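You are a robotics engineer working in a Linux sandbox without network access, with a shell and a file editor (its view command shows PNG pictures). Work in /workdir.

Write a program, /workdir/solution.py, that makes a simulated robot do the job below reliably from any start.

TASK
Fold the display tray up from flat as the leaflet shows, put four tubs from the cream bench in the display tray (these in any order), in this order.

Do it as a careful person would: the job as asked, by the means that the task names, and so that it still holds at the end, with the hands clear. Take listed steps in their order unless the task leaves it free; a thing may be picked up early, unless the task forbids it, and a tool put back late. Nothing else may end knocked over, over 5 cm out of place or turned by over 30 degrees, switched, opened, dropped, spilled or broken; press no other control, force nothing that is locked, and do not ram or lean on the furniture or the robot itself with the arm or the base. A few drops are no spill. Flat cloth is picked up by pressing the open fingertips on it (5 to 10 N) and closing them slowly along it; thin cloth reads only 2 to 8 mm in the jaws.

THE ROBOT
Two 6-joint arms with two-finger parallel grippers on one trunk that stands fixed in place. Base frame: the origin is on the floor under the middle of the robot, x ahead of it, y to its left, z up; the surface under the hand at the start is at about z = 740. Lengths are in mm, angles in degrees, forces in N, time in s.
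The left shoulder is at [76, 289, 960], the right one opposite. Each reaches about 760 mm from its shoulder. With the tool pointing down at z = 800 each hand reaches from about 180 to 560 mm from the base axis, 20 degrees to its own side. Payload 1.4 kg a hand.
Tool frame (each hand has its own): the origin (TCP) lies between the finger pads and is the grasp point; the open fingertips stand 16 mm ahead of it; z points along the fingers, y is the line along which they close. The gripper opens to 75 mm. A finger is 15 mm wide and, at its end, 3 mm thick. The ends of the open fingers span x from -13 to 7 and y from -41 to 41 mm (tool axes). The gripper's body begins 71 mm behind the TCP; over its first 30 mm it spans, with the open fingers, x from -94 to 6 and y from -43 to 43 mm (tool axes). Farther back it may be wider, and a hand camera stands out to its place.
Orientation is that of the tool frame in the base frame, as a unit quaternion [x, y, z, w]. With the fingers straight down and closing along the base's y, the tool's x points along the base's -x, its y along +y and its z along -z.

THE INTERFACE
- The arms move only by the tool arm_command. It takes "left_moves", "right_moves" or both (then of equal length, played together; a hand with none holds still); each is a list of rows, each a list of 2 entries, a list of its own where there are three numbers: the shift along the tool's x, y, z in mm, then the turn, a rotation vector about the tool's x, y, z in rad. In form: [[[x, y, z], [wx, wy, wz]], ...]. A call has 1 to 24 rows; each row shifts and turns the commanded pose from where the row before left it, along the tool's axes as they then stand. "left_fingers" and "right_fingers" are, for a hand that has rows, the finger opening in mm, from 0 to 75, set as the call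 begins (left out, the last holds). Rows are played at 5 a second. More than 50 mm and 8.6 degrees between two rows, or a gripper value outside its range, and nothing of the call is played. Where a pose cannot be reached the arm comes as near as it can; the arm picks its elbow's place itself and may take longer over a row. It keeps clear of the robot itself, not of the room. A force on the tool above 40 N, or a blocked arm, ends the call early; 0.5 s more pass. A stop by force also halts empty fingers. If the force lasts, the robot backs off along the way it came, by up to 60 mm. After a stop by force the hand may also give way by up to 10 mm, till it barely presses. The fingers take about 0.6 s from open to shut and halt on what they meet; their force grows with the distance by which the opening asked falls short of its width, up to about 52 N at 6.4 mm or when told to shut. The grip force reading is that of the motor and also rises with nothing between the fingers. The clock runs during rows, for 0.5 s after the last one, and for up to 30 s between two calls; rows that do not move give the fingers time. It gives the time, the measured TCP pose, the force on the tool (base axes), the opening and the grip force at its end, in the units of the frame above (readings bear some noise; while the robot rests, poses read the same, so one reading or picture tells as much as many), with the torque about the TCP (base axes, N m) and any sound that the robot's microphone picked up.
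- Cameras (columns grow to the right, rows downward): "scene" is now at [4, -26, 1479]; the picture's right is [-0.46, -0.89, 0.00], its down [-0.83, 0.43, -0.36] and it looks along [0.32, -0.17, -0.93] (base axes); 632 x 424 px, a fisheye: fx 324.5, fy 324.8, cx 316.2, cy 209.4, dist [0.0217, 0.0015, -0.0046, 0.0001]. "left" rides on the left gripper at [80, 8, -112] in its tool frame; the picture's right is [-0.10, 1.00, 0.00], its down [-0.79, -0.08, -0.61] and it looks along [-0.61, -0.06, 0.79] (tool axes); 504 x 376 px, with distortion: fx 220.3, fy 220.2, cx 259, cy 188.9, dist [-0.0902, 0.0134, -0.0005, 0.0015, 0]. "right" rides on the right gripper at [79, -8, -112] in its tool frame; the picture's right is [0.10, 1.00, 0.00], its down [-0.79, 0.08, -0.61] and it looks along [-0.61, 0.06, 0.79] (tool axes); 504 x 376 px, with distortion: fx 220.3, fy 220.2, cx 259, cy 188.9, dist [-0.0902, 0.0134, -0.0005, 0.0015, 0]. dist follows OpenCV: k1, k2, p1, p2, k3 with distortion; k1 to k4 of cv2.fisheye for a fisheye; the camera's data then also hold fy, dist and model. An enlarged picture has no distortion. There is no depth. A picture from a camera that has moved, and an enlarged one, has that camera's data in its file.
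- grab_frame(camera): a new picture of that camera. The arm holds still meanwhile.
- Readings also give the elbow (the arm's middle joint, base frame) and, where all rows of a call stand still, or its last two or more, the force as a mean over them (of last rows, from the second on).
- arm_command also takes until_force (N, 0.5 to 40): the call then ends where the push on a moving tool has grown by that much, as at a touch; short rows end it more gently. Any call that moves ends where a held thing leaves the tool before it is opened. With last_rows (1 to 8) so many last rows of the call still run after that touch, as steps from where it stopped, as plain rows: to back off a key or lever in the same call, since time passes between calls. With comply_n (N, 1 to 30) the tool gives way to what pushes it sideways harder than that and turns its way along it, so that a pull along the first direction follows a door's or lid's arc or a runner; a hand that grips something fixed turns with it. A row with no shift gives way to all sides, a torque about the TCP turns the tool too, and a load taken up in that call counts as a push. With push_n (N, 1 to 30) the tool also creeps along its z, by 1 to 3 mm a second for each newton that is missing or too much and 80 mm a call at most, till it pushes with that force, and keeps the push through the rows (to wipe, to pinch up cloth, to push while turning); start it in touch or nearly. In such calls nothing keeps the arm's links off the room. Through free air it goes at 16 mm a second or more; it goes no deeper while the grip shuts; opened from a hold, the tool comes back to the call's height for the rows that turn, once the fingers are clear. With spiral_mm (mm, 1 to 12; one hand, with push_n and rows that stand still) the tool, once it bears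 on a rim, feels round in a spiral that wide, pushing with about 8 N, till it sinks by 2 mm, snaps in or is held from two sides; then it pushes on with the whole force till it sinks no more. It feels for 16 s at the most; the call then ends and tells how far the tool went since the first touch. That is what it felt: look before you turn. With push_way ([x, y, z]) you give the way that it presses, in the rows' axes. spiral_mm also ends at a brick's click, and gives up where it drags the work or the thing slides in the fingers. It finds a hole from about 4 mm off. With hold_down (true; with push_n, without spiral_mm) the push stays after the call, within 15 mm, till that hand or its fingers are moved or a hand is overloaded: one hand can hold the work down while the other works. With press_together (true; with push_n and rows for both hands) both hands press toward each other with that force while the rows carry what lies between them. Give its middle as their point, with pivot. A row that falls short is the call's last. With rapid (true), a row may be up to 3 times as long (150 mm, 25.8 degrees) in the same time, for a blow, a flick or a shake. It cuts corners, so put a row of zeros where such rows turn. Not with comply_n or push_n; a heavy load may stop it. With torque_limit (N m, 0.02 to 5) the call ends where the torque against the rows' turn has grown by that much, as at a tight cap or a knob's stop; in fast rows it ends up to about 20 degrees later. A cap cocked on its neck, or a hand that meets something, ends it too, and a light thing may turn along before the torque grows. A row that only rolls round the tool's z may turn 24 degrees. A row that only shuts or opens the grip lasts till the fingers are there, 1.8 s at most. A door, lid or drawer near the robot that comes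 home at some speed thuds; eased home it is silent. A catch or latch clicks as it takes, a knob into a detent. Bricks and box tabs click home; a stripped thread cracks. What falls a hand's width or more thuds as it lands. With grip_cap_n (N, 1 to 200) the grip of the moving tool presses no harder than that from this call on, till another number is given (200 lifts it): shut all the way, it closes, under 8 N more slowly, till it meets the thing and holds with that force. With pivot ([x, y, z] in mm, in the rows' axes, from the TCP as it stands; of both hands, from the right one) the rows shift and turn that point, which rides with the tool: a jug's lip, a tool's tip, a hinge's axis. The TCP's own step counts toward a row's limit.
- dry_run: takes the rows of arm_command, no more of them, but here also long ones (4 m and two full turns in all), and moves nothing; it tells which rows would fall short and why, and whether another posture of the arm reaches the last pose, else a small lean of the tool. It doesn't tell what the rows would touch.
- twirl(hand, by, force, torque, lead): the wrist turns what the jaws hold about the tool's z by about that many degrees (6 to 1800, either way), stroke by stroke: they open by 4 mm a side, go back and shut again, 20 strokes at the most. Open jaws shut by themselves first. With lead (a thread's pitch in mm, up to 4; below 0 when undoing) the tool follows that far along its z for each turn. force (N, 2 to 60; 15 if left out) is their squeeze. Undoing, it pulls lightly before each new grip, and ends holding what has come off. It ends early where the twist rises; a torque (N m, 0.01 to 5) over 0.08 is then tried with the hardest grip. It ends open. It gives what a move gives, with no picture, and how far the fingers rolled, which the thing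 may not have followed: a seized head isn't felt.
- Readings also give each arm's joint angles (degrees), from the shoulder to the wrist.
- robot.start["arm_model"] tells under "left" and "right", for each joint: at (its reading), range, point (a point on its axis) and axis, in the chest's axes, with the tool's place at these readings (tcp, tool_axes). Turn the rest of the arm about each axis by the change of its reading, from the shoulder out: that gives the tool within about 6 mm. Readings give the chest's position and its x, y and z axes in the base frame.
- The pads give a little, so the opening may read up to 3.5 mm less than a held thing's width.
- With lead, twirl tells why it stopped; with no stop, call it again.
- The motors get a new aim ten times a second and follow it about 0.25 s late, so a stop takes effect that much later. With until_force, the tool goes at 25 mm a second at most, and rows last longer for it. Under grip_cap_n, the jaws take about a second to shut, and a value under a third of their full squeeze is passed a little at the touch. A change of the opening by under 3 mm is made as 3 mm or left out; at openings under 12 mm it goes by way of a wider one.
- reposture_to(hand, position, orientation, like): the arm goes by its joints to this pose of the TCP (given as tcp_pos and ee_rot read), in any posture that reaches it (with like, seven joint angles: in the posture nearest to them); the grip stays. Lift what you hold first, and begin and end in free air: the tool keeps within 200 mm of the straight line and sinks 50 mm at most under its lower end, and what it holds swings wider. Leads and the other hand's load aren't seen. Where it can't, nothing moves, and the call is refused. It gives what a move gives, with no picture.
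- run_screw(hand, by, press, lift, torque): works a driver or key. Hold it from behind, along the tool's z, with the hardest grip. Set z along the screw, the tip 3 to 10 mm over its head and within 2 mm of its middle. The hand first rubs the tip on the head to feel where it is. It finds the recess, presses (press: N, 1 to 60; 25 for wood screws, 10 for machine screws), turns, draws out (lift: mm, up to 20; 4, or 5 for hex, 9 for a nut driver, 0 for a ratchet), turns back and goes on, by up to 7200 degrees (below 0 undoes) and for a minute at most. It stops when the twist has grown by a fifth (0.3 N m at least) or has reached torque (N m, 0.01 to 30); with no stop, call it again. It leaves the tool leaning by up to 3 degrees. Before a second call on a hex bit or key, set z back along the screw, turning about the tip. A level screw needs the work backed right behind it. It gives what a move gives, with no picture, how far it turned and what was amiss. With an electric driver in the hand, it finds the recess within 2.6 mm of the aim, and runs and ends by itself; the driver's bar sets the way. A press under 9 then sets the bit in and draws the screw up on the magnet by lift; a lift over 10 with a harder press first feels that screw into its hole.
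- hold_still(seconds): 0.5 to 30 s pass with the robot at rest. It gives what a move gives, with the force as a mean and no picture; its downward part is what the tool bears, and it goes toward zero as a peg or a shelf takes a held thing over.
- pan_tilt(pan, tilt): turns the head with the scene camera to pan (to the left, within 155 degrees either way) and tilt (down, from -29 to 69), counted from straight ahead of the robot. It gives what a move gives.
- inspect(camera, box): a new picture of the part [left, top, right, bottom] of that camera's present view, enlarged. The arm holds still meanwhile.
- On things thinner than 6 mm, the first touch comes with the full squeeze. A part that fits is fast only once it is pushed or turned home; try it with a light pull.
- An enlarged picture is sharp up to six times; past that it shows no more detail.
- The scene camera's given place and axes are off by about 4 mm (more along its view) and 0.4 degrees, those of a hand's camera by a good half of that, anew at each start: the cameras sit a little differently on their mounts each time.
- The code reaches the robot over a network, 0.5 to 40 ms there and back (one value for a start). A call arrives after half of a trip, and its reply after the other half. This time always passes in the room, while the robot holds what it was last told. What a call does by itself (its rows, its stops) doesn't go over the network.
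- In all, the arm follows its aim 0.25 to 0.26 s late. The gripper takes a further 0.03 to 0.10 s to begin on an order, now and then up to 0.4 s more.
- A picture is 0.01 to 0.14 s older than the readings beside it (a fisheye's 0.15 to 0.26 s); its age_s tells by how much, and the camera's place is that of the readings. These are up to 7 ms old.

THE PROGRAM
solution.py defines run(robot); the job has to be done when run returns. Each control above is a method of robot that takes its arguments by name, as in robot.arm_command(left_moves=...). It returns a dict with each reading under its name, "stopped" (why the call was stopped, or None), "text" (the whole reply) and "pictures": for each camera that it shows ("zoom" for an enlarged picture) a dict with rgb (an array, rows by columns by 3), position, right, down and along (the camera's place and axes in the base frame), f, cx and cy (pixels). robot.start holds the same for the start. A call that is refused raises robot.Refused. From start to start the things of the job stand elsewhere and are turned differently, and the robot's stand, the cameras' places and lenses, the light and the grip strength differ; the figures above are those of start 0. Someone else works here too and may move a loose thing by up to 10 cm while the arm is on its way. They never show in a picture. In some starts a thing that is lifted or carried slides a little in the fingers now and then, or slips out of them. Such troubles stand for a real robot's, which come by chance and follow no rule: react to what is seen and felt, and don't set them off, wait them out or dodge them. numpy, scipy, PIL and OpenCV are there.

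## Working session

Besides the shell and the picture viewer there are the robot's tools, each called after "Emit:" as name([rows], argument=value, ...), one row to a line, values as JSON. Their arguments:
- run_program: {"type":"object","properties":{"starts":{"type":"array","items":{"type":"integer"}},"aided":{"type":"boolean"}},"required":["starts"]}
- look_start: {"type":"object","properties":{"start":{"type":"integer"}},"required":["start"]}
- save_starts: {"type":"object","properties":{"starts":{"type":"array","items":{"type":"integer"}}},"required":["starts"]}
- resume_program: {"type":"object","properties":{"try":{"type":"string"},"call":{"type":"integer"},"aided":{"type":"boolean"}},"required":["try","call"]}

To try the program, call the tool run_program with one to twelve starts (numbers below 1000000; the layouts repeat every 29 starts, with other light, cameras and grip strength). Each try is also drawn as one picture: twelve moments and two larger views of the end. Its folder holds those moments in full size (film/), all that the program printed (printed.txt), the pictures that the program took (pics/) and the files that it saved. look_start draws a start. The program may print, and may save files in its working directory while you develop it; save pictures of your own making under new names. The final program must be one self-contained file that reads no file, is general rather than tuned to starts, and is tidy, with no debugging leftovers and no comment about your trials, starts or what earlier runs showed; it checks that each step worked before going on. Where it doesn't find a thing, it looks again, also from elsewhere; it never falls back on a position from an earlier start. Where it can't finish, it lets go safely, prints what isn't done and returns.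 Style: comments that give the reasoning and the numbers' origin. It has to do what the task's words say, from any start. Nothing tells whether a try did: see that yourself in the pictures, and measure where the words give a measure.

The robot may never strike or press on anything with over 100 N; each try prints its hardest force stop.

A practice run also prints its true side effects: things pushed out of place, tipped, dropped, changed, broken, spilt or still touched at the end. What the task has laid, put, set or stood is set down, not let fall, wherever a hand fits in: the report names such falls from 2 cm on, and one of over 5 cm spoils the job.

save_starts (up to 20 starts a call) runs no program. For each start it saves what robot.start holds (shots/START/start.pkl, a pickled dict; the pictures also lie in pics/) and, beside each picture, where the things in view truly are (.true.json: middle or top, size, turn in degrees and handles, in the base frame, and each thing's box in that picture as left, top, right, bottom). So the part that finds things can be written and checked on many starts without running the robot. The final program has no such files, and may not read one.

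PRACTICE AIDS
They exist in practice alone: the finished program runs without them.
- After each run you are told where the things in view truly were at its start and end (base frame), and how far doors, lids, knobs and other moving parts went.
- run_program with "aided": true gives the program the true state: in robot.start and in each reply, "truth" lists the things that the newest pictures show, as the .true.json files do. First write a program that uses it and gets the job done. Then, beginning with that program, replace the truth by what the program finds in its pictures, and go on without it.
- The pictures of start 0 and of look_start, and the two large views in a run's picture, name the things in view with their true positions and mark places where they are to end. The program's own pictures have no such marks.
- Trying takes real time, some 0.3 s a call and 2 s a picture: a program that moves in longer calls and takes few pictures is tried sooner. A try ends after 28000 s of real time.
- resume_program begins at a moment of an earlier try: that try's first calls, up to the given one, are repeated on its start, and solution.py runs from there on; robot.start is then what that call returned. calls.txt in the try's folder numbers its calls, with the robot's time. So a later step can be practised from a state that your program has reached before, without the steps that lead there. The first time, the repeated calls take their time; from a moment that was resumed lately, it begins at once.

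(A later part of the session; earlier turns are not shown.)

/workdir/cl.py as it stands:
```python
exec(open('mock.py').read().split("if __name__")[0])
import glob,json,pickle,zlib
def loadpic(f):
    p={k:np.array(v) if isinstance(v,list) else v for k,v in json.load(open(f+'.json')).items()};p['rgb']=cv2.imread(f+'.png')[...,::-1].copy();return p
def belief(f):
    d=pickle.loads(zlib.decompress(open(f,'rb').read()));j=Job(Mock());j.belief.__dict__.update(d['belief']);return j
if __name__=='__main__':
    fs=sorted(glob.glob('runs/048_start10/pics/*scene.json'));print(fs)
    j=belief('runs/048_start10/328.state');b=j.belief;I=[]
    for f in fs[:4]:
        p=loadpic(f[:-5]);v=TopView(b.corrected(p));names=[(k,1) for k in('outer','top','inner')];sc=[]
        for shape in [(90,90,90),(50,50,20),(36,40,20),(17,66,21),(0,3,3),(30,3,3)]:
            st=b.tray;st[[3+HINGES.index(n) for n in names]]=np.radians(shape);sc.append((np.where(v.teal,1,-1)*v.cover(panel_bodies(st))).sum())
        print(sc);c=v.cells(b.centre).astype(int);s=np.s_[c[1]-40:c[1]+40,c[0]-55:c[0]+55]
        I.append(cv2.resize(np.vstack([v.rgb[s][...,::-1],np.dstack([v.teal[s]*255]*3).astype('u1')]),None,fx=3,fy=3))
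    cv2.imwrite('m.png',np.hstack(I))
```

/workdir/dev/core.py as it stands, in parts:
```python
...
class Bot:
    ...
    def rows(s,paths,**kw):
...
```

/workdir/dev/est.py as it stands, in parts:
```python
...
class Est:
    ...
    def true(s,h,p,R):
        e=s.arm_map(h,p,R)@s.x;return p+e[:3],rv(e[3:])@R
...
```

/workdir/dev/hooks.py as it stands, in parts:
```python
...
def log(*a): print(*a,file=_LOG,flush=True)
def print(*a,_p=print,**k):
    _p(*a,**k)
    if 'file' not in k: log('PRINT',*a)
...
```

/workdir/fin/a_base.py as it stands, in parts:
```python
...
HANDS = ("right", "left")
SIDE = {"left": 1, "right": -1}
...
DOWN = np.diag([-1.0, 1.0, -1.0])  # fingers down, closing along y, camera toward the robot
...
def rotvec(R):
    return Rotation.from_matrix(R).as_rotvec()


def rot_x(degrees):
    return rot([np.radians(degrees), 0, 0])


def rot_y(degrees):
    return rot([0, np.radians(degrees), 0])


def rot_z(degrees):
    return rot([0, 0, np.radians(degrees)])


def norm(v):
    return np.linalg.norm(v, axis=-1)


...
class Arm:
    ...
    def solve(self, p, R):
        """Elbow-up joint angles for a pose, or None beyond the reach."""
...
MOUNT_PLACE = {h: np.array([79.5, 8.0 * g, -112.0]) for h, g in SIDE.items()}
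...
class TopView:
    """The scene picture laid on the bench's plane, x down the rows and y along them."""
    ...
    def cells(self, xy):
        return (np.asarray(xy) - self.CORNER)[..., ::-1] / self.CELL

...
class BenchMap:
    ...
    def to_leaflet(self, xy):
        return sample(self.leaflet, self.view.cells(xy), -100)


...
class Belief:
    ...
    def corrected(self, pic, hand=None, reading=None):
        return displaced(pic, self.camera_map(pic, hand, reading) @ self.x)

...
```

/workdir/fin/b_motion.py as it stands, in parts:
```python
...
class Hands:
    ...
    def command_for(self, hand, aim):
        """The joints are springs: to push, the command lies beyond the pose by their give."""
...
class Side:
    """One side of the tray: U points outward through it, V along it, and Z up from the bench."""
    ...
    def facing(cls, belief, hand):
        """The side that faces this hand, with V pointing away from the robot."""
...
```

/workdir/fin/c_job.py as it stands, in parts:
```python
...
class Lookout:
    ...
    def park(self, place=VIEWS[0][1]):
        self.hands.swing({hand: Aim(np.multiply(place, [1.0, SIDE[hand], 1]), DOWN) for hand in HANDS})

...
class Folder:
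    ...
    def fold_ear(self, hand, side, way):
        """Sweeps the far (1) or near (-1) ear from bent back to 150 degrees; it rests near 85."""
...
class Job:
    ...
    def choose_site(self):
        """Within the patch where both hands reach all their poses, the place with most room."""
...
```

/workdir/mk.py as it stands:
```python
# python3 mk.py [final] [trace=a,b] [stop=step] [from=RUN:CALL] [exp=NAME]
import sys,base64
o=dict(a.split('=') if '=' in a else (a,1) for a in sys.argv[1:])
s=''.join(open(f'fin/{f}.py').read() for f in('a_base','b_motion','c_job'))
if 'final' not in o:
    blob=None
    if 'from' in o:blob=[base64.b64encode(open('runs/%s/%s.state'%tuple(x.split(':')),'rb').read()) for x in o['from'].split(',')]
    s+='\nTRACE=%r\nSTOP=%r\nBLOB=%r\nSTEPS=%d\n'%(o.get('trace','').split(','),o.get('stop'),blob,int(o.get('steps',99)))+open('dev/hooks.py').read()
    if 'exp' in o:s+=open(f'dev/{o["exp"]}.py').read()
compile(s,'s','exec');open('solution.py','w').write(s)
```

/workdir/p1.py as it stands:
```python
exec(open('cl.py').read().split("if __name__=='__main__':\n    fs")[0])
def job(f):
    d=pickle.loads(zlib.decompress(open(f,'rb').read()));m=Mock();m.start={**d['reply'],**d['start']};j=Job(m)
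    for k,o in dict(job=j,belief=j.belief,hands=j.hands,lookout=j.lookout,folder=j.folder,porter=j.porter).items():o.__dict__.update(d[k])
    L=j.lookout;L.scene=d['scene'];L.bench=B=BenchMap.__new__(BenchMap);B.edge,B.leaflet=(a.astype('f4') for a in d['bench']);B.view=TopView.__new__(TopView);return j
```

```bash
cd /workdir && cat > h1.py <<'E'
import sys,re,glob
for d in sorted(glob.glob('runs/'+sys.argv[1]+'*')):
    L=open(d+'/log.txt').read().split('\n');o=[];prev=''
    P=re.compile(r'^\s*\d+\s+\d+ (\w+) +(\w) \[\s*(\S+)\s+(\S+)\s+(\S+)\s*\].*F \[\s*(\S+)\s+(\S+)\s+(\S+)\]')
    M=[P.match(l) for l in L];M=[m for m in M if m]
    for a,b in zip(M,M[1:]):
        if b[1]=='lift_edge' and a[1]=='lift_edge' and 9<float(a[5])<17 and float(b[5])<9 and a[2]==b[2]:o.append(f'{b[2]}:{b[5]}')
        if b[1]=='pin' and float(b[5])<9:o.append(f'P{b[2]}:{b[5]}/{b[8]}')
    print(d[5:],*o)
E
python3 h1.py 057
```

```text
057_start0 Pl:-0.8/24 r:5.5 Pr:-0./28 l:3.7 Pl:-0.1/26 r:5. Pr:0.9/28 l:4.1
057_start11 Pl:1.2/26 r:3.4 Pr:-0.5/28 l:4.8 Pl:0.2/27 r:3.3 Pr:-0.7/28 l:5.1 Pr:-0.5/28
057_start12 Pl:-1.8/27 r:2.1 Pr:-3.4/24 l:4.3 Pr:-3.4/24 Pl:-1.3/26 r:2.5 Pl:-1.2/26 Pl:-1.4/26 Pl:-1.3/24 Pr:-3.4/25 l:4.2 Pr:-3.1/22 Pr:-3.2/22 Pr:-2.8/22
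057_start17 Pl:2.4/34 r:3.9 Pl:1.5/30 r:4.4 Pl:0.6/31 r:4.2 Pl:0.3/30 r:4.6 Pr:-2.2/27 Pr:-2.4/28
057_start2 Pl:0.2/27 r:3.3 Pr:-1./25 l:4.5 Pl:-0.4/25 r:3.3 Pl:-0.6/27 Pr:-1.5/25 l:4.1
057_start23 Pl:-0./28 r:4.2 Pr:8.9/2 Pr:-0.6/28 Pl:0.8/26 r:3.8 Pl:0.4/28 Pl:0.1/29 Pl:0.1/29 Pl:0.5/28 Pl:0.7/28 Pl:0.8/28 Pl:1./28
057_start24 Pl:-1.5/26 r:7. Pr:1.1/28 l:3.1 Pl:-0.2/24 Pl:-0.6/24 Pr:2.7/26 l:4.1
057_start5 Pl:-0.3/28 r:5. Pr:-0.5/26 l:4.7 Pl:0.1/27 r:3.8 Pl:0.2/27 Pl:0.7/24 Pr:0.7/26 l:5.5
057_start6 Pl:-1./25 r:5.2 Pr:0.8/26 l:3.6 Pl:-1.4/26 r:5.1 Pl:-1.6/25 Pl:-1./28 Pl:-0.7/26 Pl:-0.7/26 Pl:-0.8/27 Pl:-0.8/26 Pl:-0.6/26
057_start7 Pl:-0.1/28 r:6.1 Pr:0.8/27 l:4.7 Pl:0.8/28 r:5.3 Pl:-0.7/28 Pr:1.4/26 l:5. Pr:1.2/28 Pr:1.2/27 Pr:1.1/27 Pr:1.3/27 Pr:1.3/26
057_start8 Pl:8.1/2 Pl:-0.6/27 r:4.6 Pl:-0.6/27 Pl:-0.4/24 Pl:-1.1/26 Pl:-0.5/26 Pl:-0.6/24
057_start9 Pl:1.5/28 r:5.1 Pr:0.1/27 l:5.6 Pl:0.6/28 r:4.1 Pl:0.2/28 Pr:0.4/28 l:5.1
```

```bash
cd /workdir && grep -n "STEP\|^!!\|fold_ear" runs/057_start8/log.txt | cut -c1-330 | sed -n 6,24p; grep -h "^!!" runs/*/log.txt | grep -i "body" | cut -c1-300 | head -5; cat > r3.py <<'E'
exec(open('p1.py').read())
j=job('runs/057_start8/95.state');b=j.belief;print(b.centre,b.yaw,j.site)
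for h in HANDS:
  print(h,j.hands.arms[h].turret,np.degrees(j.hands.arms[h].limits).T)
  side=Side.facing(b,h);rec=[]
  j.hands.move=lambda a,**k:rec.extend(a[h])
  j.folder.fold_ear(h,side,-1)
  for a in rec[::2]:
    p,R=j.hands.command_for(h,a);A=j.hands.arms[h];w=p+R@A.wrist
    print(p,'wrist',w,round(norm(w[:2]-A.turret)),'q',np.degrees(A.solve(p,R)).round(),'cam',p+R@MOUNT_PLACE[h])
E
python3 r3.py
```

```text
67:STEP 86 t 105 real 158 drag [390.  40.] -39.426767056559086 site [390.  40.]
82:STEP 95 t 121 real 182 fold_side right site [390.  40.]
104: 119   159 fold_ear    r [140.9  91.6  14.2] L [18 19] e [-0.4 -2.2 -0.9] F [0 0 2] w 0.0 38.6
105: 120   165 fold_ear    r [56.9 58.9 12.9] L [ 7 20] e [-2.1  2.4 -0.1] F [-3  5 -1] w 0.0 38.0
106: 121   167 fold_ear    r [36.8 76.9 96.6] L [10 20] e [-0.9  2.1  1.7] F [-1  2 -3] w 0.0 38.5
111: 126   174 fold_ear    r [142.1 -98.9  14.6] L [20 -1] e [ 0.7 -4.6 -0.6] F [0 0 2] w 0.0 38.1
112:!! fold_ear a pose is out of reach ["right hand out of reach, approached as far as the arm can: row 17 (row 17: the arm would meet the robot's body; short by 12.0 mm and 4.0 degrees)"]
113: 127   178 fold_ear    r [  59.7 -153.5   16.4] L [18  4] e [0. 0. 0.] F [ 0  0 -1] w 0.0 38.4
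114:   SNAP 0 !!fold_ear (403,41,741|3) bw=87 lbe=84 rbe=30
122:STEP 135 t 188 real 297 fold_side right site [390.  40.]
129: 144   202 fold_ear    r [141.3 -99.3  15.1] L [20 -1] e [-0.2 -5.1 -0. ] F [1 0 2] w 0.0 38.8
130:!! fold_ear a pose is out of reach ["right hand out of reach, approached as far as the arm can: row 16 (row 16: the arm would meet the robot's body; short by 3.0 mm and 1.0 degrees)"]
131: 145   206 fold_ear    r [  60.1 -155.4   15.3] L [18  3] e [0. 0. 0.] F [ 0  1 -2] w 0.0 38.4
132:   SNAP 1 !!fold_ear (402,46,741|3) bw=87 lbe=84 rbe=28
140:STEP 153 t 215 real 344 fold_side right site [390.  40.]
147: 162   229 fold_ear    r [142.1 -99.1  14.2] L [20 -1] e [ 0.8 -4.9 -1. ] F [-1  0  2] w 0.0 38.3
148:!! fold_ear a pose is out of reach ["right hand out of reach, approached as far as the arm can: row 17 (row 17: the arm would meet the robot's body; short by 13.0 mm and 4.0 degrees)"]
149: 163   233 fold_ear    r [  61.1 -155.8   16. ] L [18  3] e [0. 0. 0.] F [ 1  1 -2] w 0.0 38.5
150:   SNAP 2 !!fold_ear (400,48,741|3) bw=87 lbe=83 rbe=26
!! None ["left hand out of reach, approached as far as the arm can: row 3 (row 3: the arm would meet the robot's body; short by 0.0 mm and 0.0 degrees)"]
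!! None ["right hand out of reach, approached as far as the arm can: row 8 (row 8: the arm would meet the robot's body; short by 8.0 mm and 0.0 degrees)"]
!! None ["right hand out of reach, approached as far as the arm can: row 1 (row 1: the arm would meet the robot's body; short by 13.0 mm and 1.0 degrees)"]
!! None ["right hand out of reach, approached as far as the arm can: row 2 (row 2: the arm would meet the robot's body; short by 10.0 mm and 1.0 degrees)"]
!! fold_ear a pose is out of reach ["right hand out of reach, approached as far as the arm can: row 17 (row 17: the arm would meet the robot's body; short by 12.0 mm and 4.0 degrees)"]
[393.6  41.9] 3.4499839761324034 [390.  40.]
right [  60.  -299.8] [[-148.  -88.   22.  -88.    2. -118.]
 [ 173.  118.  175.   88.  178.  118.]]
[ 318.6 -103.4  846.6] wrist [ 359.6 -164.2 1002.2] 329 q [ 24.  18. 118.  33.  70.  23.] cam [ 237.6 -156.1  944.6]
[ 300.5 -100.9  771.2] wrist [ 345.  -162.3  925.6] 316 q [ 26.  28. 126.  16.  70.  25.] cam [ 221.7 -154.2  870.7]
[277.2 -91.3 772.6] wrist [ 321.3 -154.   926.5] 299 q [ 29.  25. 131.  12.  70.  29.] cam [ 198.2 -145.4  871.4]
[257.9 -76.6 773.8] wrist [ 301.5 -140.4  927.4] 289 q [ 33.  23. 135.   9.  71.  33.] cam [ 178.6 -131.4  871.9]
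[243.8 -58.6 774.7] wrist [ 286.8 -123.4  928.1] 287 q [ 38.  22. 136.   7.  72.  38.] cam [ 164.1 -113.9  872.2]
[243.5 -38.6 774.9] wrist [ 285.6 -101.5  929.4] 300 q [ 41.  24. 133.   7.  73.  41.] cam [163.2 -92.5 872.7]
[250.8 -18.3 775.6] wrist [280.3 -78.3 934.1] 312 q [ 45.  25. 130.   6.  79.  45.] cam [162.4 -67.4 868.9]
[265.4  -1.  776.7] wrist [270.3 -58.3 938.8] 320 q [ 49.  24. 130.   2.  87.  49.] cam [162.9 -43.4 858.1]
[284.1  10.7 776.7] wrist [264.7 -42.1 939.2] 329 q [ 52.  25. 129.  -1.  96.  51.] cam [169.8 -24.9 844.5]
[302.5  15.  775.3] wrist [282.4 -31.3 939.7] 349 q [ 50.  28. 123.   3.  97.  49.] cam [187.9 -17.6 844.1]
[320.3  11.1 774. ] wrist [300.  -29.9 939.7] 361 q [ 48.  30. 119.   5.  97.  47.] cam [205.6 -19.2 843.6]
[334.3   1.9 772.8] wrist [314.  -34.  939.7] 368 q [ 46.  32. 117.   8.  97.  45.] cam [219.6 -26.2 843.4]
[343.  -10.8 771.8] wrist [323.1 -41.7 939.8] 369 q [ 44.  32. 116.   9.  97.  42.] cam [228.5 -36.9 843.4]
[324.1   8.7 808.5] wrist [306.7 -31.2 974.9] 365 q [ 47.  26. 116.  14.  96.  46.] cam [210.7 -21.8 880.2]
left [ 60.  300.2] [[-148.  -88.   22.  -88.    2. -118.]
 [ 173.  118.  175.   88.  178.  118.]]
[305.5 173.2 848.1] wrist [ 335.5  239.3 1004.1] 282 q [ 12.   9. 129.  31.  69.  17.] cam [216.8 218.5 943. ]
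[288.3 168.  773.1] wrist [321.6 235.4 927.8] 270 q [ 14.  20. 138.  12.  69.  19.] cam [201.6 214.2 869.4]
[266.1 155.7 774.4] wrist [299.  224.6 928.6] 251 q [ 18.  17. 143.   8.  69.  23.] cam [179.2 202.9 870.1]
[248.3 138.6 775.9] wrist [280.7 209.  929.5] 239 q [ 22.  15. 147.   5.  69.  28.] cam [161.1 186.7 870.8]
[236.  118.7 777.3] wrist [267.9 190.4 930.4] 235 q [ 28.  14. 148.   2.  70.  33.] cam [148.4 167.6 871.5]
[237.5  98.1 778.1] wrist [269.1 168.3 931.9] 247 q [ 32.  15. 146.   2.  72.  38.] cam [149.7 145.9 872.7]
[246.5  78.1 779.7] wrist [266.1 144.6 937.1] 258 q [ 37.  15. 144.   0.  78.  43.] cam [151.5 120.5 869.7]
[262.3  61.9 781.7] wrist [258.1 123.7 942.2] 265 q [ 42.  15. 144.  -4.  86.  48.] cam [154.5  96.2 860. ]
[281.8  51.9 782.5] wrist [254.1 106.9 943.1] 274 q [ 45.  16. 143.  -8.  95.  50.] cam [163.3  77.8 847.3]
[300.7  49.5 781.1] wrist [272.9  98.  943.8] 294 q [ 44.  19. 137.  -4.  96.  48.] cam [182.1  72.5 847. ]
[318.3  55.4 779.7] wrist [290.5  98.4 944. ] 306 q [ 41.  21. 134.  -2.  96.  46.] cam [199.7  76.  846.4]
[331.5  66.2 778.4] wrist [304.2 103.9 944. ] 313 q [ 39.  22. 132.  -0.  96.  43.] cam [213.1  84.6 846.1]
[339.   79.9 777.2] wrist [312.4 112.6 944. ] 314 q [ 37.  22. 131.   1.  96.  40.] cam [220.9  96.2 845.9]
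[321.9  58.8 814.1] wrist [297.1 101.1 979. ] 310 q [ 40.  15. 131.   8.  95.  44.] cam [204.6  79.9 882.8]
```

```bash
cd /workdir && cat > sites.py <<'E'
exec(open('p1.py').read())
import os
np.set_printoptions(precision=0)
for n in range(29):
    T={}
    for f in glob.glob(f'shots/{n}/pics/*.true.json'):
        t=json.load(open(f));t=t if isinstance(t,list) else t.get('things',t)
        for o in t:T[o['name']]=o
    ds=sorted(glob.glob(f'runs/0*_start{n}/pics/00[45]_scene.json'))
    print(n,[(k,np.round(v['centre'][:2]),v.get('yaw')) for k,v in T.items() if k in('display tray',) or 'leaf' in k or 'card' in k],len(ds))
E
python3 sites.py
```

```text
0 [('display tray', array([445., -40.]), -149.0)] 2
1 [('display tray', array([510., -41.]), 78.0)] 1
2 [('display tray', array([519.,  25.]), 46.0)] 2
3 [('display tray', array([435., -38.]), 167.0)] 1
4 [('display tray', array([524.,  -1.]), 63.0)] 1
5 [('display tray', array([ 507., -121.]), 35.0)] 2
6 [('display tray', array([471.,  30.]), 46.0)] 1
7 [('display tray', array([474., -37.]), -108.0)] 1
8 [('display tray', array([368., -29.]), -99.0)] 1
9 [('display tray', array([449., -39.]), -108.0)] 1
10 [('display tray', array([474., -71.]), -91.0)] 3
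11 [('display tray', array([484.,  18.]), 117.0)] 1
12 [('display tray', array([518.,  43.]), 71.0)] 1
13 [('display tray', array([453.,  43.]), 87.0)] 0
14 [('display tray', array([444.,  29.]), 95.0)] 0
15 [('display tray', array([403.,  -2.]), 68.0)] 0
16 [('display tray', array([449., 111.]), -131.0)] 0
17 [('display tray', array([516., 101.]), 123.0)] 2
18 [('display tray', array([467.,  12.]), -103.0)] 0
19 [('display tray', array([493.,  40.]), 27.0)] 0
20 [('display tray', array([421.,  42.]), -62.0)] 0
21 [('display tray', array([504., -61.]), -83.0)] 0
22 [('display tray', array([503.,  55.]), -106.0)] 0
23 [('display tray', array([445., -43.]), 117.0)] 1
24 [('display tray', array([403.,  10.]), -101.0)] 1
25 [('display tray', array([438.,  89.]), 129.0)] 0
26 [('display tray', array([445., -42.]), -52.0)] 0
27 [('display tray', array([419.,  18.]), -115.0)] 0
28 [('display tray', array([492., -66.]), -94.0)] 0
```

```bash
cd /workdir && grep -h -m1 "STEP 38" runs/05[1-7]*/log.txt | sed 's/.*site//' | tr '\n' ' '; cat > sites.py <<'E'
exec(open('p1.py').read())
I=[]
for d in sys.argv[1:]:
    j=job(f'runs/{d}/38.state');L=j.lookout;pic=j.belief.corrected(loadpic(f'runs/{d}/pics/004_scene'));v=TopView(pic);im=cv2.resize(v.rgb[...,::-1],None,fx=2,fy=2)
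    for a,c in((L.bench.edge,(0,0,255)),(L.bench.leaflet,(255,0,0))):
        cv2.drawContours(im,cv2.findContours(cv2.resize((a>0).astype('u1'),None,fx=2,fy=2),cv2.RETR_LIST,cv2.CHAIN_APPROX_NONE)[0],-1,c,1)
    s=j.choose_site();cv2.circle(im,tuple((v.cells(s)*2).astype(int)),102,(0,0,0));I.append(im[::-1,::-1])
    print(d,s,[(x,y,round(float(L.bench.to_leaflet(np.array([[x,y]]))[0]))) for x in(390,405,420) for y in(-40,0,40,70)])
cv2.imwrite('t.png',np.hstack(I))
E
python3 sites.py 057_start8 057_start24
```

```text
 [430.   0.]  [430.   0.]  [465.  30.]  [435.   0.]  [430.   0.]  [430.   0.]  [430.   0.]  [435.   0.]  [435.   0.]  [430.   0.]  [425.   0.]  [470.   0.]  [465.  30.]  [435.   0.]  [430.   0.]  [430.   0.]  [430.   0.]  [430.   0.]  [430.   0.]  [390.  40.]  [425.   0.] Traceback (most recent call last):
  File "/workdir/sites.py", line 4, in <module>
    j=job(f'runs/{d}/38.state');L=j.lookout;pic=j.belief.corrected(loadpic(f'runs/{d}/pics/004_scene'));v=TopView(pic);im=cv2.resize(v.rgb[...,::-1],None,fx=2,fy=2)
                                                                   ~~~~~~~^^^^^^^^^^^^^^^^^^^^^^^^^^^^
  File "<string>", line 4, in loadpic
FileNotFoundError: [Errno 2] No such file or directory: 'runs/057_start8/pics/004_scene.json'
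```

View /workdir/t.png

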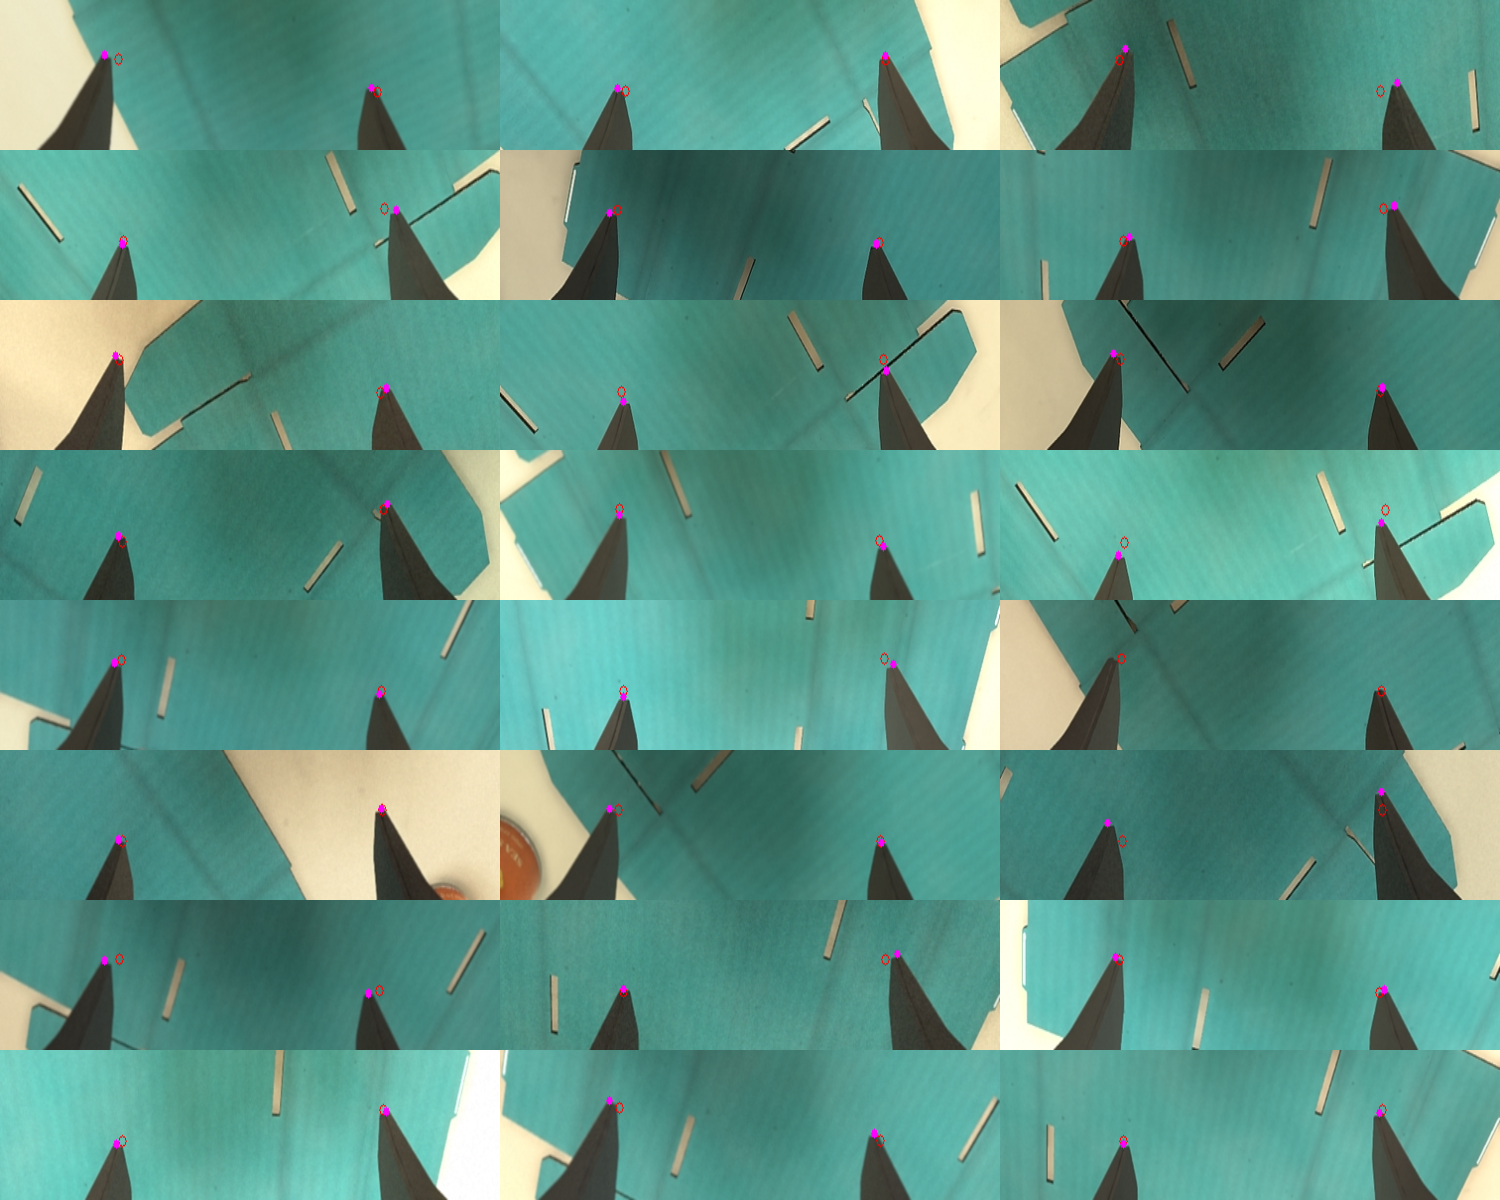

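```bash
cd /workdir && sed -i "s#loadpic(f'runs/{d}/pics/004_scene')#loadpic(sorted(glob.glob(f'runs/{d}/pics/*scene.json'))[1][:-5])#" sites.py && python3 sites.py 057_start8 057_start24
```

```text
057_start8 [390.  40.] [(390, -40, 200), (390, 0, 212), (390, 40, 227), (390, 70, 240), (405, -40, 186), (405, 0, 197), (405, 40, 214), (405, 70, 225), (420, -40, 171), (420, 0, 183), (420, 40, 201), (420, 70, 212)]
057_start24 [430.   0.] [(390, -40, 284), (390, 0, 290), (390, 40, 298), (390, 70, 304), (405, -40, 269), (405, 0, 275), (405, 40, 283), (405, 70, 289), (420, -40, 254), (420, 0, 260), (420, 40, 268), (420, 70, 274)]
```

View /workdir/t.png

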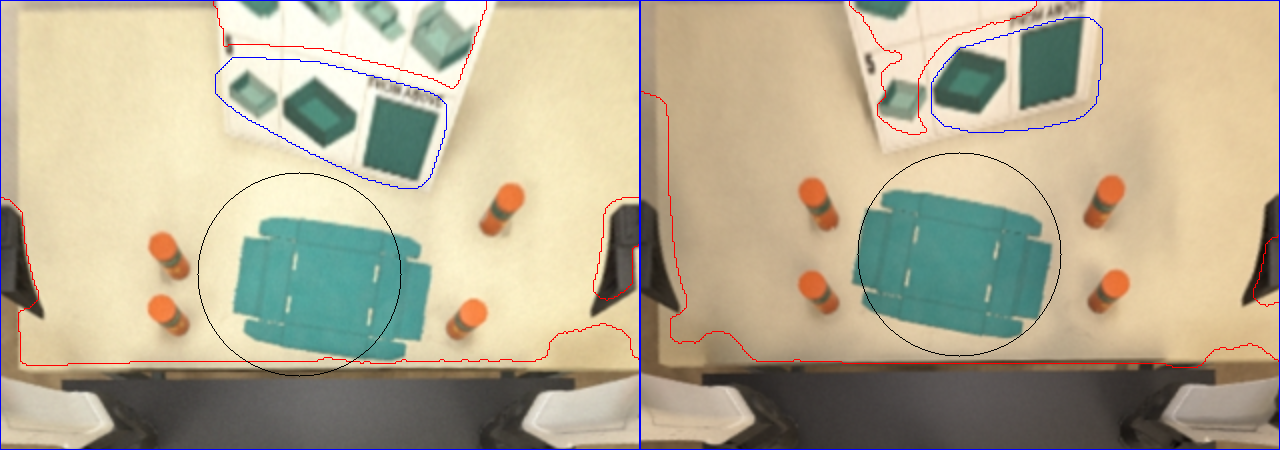

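```bash
cd /workdir && cat > dev/body.py <<'E'
def experiment(job):
    import re
    H=job.hands;r=H.robot;job.lookout.park()
    for hand in HANDS:
      g=SIDE[hand]
      for yaw,back in ((0,0),(0,20),(25,0),(25,20),(45,0),(45,20)):
        o=[]
        for y in (160,120,80,40,0,-40):
            R=rot_x(-15*g)@rot_y(-back)@rot_z(-yaw*g)@DOWN
            poses=[(np.array([330,200*g,850.]),R)]+[(np.array([x,y*g,775.]),R) for x in range(330,170,-8)]
            p,Q=H.meant[hand];rows=[]
            for p1,Q1 in poses:rows.append([(Q.T@(p1-p)).tolist(),rotvec(Q.T@Q1).tolist()]);p,Q=p1,Q1
            t=r.dry_run(**{hand+'_moves':rows})['text']
            m=re.search(r'rows? (\d+)',t)
            if y==160 and yaw==0:log(t[:500])
            if m:
                x=poses[int(m.group(1))-1][0];o.append('%d%s c%s'%(x[0],'' if 'body' in t else '?',(x+R@MOUNT_PLACE[hand]).round().astype(int)[:2]))
            else:o.append('-')
        log(hand,yaw,back,*o)
E
python3 mk.py exp=body
```

```text
(no output)
```

Emit:
run_program(starts=[8], aided=true)

```text
start 8: the program ran to its end; ended at 5 s after 73 calls; force stops 0; side effects: none; picture: runs/061_start8/film.png
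truly, at the start (base frame, mm): display tray middle [368.0, -29.0, 741.0], turned -99.0 degrees; tub middle [289.0, -279.0, 780.0], turned -121.0 degrees; display tray inside top [371.0, -30.0, 743.0], turned -99.0 degrees; tub middle [495.0, -346.0, 780.0], turned -50.0 degrees; tub middle [410.0, 278.0, 780.0], turned -86.0 degrees; tub middle [298.0, 280.0, 780.0], turned -54.0 degrees; display tray right wall top middle [346.0, -167.0, 741.0], turned to 0.0 degrees (shut 90.0, open 0.0); display tray right outer wall middle [350.0, -140.0, 741.0], turned to 0.0 degrees (shut 90.0, open 0.0); display tray right inner wall middle [342.0, -194.0, 741.0], turned to 0.0 degrees (shut 90.0, open 0.0); display tray right front ear middle [246.0, -133.0, 741.0], turned to 0.0 degrees (shut 90.0, open 0.0); display tray left front ear middle [283.0, 107.0, 741.0], turned to 0.0 degrees (shut 90.0, open 0.0); display tray front wall middle [263.0, -13.0, 741.0], turned to 0.0 degrees (shut 90.0, open 0.0); display tray left outer wall middle [385.0, 82.0, 741.0], turned to 0.0 degrees (shut 90.0, open 0.0); display tray left wall top middle [389.0, 109.0, 741.0], turned to 0.0 degrees (shut 90.0, open 0.0); display tray left inner wall middle [393.0, 136.0, 741.0], turned to 0.0 degrees (shut 90.0, open 0.0); display tray right back ear middle [452.0, -165.0, 741.0], turned to 0.0 degrees (shut 90.0, open 0.0)
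truly, at the end (base frame, mm): display tray middle [368.0, -29.0, 741.0], turned -99.0 degrees; tub middle [289.0, -279.0, 780.0], turned -121.0 degrees; display tray inside top [371.0, -30.0, 743.0], turned -99.0 degrees; tub middle [495.0, -346.0, 780.0], turned -50.0 degrees; tub middle [410.0, 278.0, 780.0], turned -86.0 degrees; tub middle [298.0, 280.0, 780.0], turned -54.0 degrees; display tray right inner wall middle [342.0, -194.0, 741.0], turned to 0.0 degrees (shut 90.0, open 0.0); display tray right wall top middle [346.0, -167.0, 741.0], turned to 0.0 degrees (shut 90.0, open 0.0); display tray right front ear middle [246.0, -133.0, 741.0], turned to 0.0 degrees (shut 90.0, open 0.0); display tray right outer wall middle [350.0, -140.0, 741.0], turned to 0.0 degrees (shut 90.0, open 0.0); display tray left front ear middle [283.0, 107.0, 741.0], turned to 0.0 degrees (shut 90.0, open 0.0); display tray left inner wall middle [393.0, 136.0, 741.0], turned to 0.0 degrees (shut 90.0, open 0.0); display tray right back ear middle [452.0, -165.0, 741.0], turned to 0.0 degrees (shut 90.0, open 0.0); display tray left wall top middle [389.0, 109.0, 741.0], turned to 0.0 degrees (shut 90.0, open 0.0); display tray left outer wall middle [385.0, 82.0, 741.0], turned to 0.0 degrees (shut 90.0, open 0.0)
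truly, parts that move: display tray right wall top turns from 90 (shut) to 0 (open) degrees: 0 at the start, 0 to 0 on the way, 0 at the end; display tray right outer wall turns from 90 (shut) to 0 (open) degrees: 0 at the start, 0 to 0 on the way, 0 at the end; display tray right inner wall turns from 90 (shut) to 0 (open) degrees: 0 at the start, 0 to 0 on the way, 0 at the end; display tray right front ear turns from 90 (shut) to 0 (open) degrees: 0 at the start, 0 to 0 on the way, 0 at the end; display tray left front ear turns from 90 (shut) to 0 (open) degrees: 0 at the start, 0 to 0 on the way, 0 at the end; display tray front wall turns from 90 (shut) to 0 (open) degrees: 0 at the start, 0 to 0 on the way, 0 at the end; display tray left outer wall turns from 90 (shut) to 0 (open) degrees: 0 at the start, 0 to 0 on the way, 0 at the end; display tray left wall top turns from 90 (shut) to 0 (open) degrees: 0 at the start, 0 to 0 on the way, 0 at the end
```

```bash
cd /workdir && cut -c1-330 runs/061_start8/log.txt | grep -v "^dry\|^$" | grep -v "^row\|^Row" | head -40
```

```text
right hand would fall short: row 20, 21 (row 20: the arm would meet the robot's body; short by 4.0 mm and 0.0 degrees; no clear posture reaches the last pose from here; it does with the tool turned by [-15.0, 0.0, 0.0] degrees about the base axes)
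right 0 0 186 c[ 106 -197] - - - - -
right hand would fall short: row 6, 7, 8, 9, 10, 11, 12, 13, 14, 15, 16, 17, 18, 19, 20, 21 (row 6: the arm would meet the robot's body; short by 6.0 mm and 0.0 degrees; no clear posture reaches the last pose from here; it does with the tool turned by [-20.0, 22.0, -2.0] degrees about the base axes)
right 0 20 298 c[ 185 -188] 298 c[ 185 -148] 298 c[ 185 -108] 298 c[185 -68] 298 c[185 -28] 298 c[185  12]
right 25 0 194 c[ 125 -228] 194 c[ 125 -188] 194 c[ 125 -148] 194 c[ 125 -108] 226 c[157 -68] 234 c[165 -28]
right 25 20 290 c[ 187 -221] 290 c[ 187 -181] 290 c[ 187 -141] 290 c[ 187 -101] 290 c[187 -61] 290 c[187 -21]
right 45 0 226 c[ 175 -249] 226 c[ 175 -209] 226 c[ 175 -169] 226 c[ 175 -129] 226 c[175 -89] 226 c[175 -49]
right 45 20 266 c[ 180 -243] 266 c[ 180 -203] 266 c[ 180 -163] 266 c[ 180 -123] 266 c[180 -83] 274 c[188 -43]
left hand would fall short: row 20, 21 (row 20: the arm would meet the robot's body; short by 4.0 mm and 0.0 degrees; no clear posture reaches the last pose from here; it does with the tool turned by [-10.0, 10.0, -3.0] degrees about the base axes)
left 0 0 186 c[106 197] - - - - -
left hand would fall short: row 6, 7, 8, 9, 10, 11, 12, 13, 14, 15, 16, 17, 18, 19, 20, 21 (row 6: the arm would meet the robot's body; short by 7.0 mm and 0.0 degrees; no clear posture reaches the last pose from here; it does with the tool turned by [0.0, 29.0, -7.0] degrees about the base axes)
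left 0 20 298 c[185 188] 298 c[185 148] 298 c[185 108] 298 c[185  68] 298 c[185  28] 298 c[185 -12]
left 25 0 194 c[125 228] 194 c[125 188] 194 c[125 148] 194 c[125 108] 194 c[125  68] 234 c[165  28]
left 25 20 290 c[187 221] 290 c[187 181] 290 c[187 141] 290 c[187 101] 290 c[187  61] 290 c[187  21]
left 45 0 226 c[175 249] 226 c[175 209] 226 c[175 169] 226 c[175 129] 226 c[175  89] 226 c[175  49]
left 45 20 266 c[180 243] 266 c[180 203] 266 c[180 163] 266 c[180 123] 266 c[180  83] 274 c[188  43]
END t 3 real 33
```

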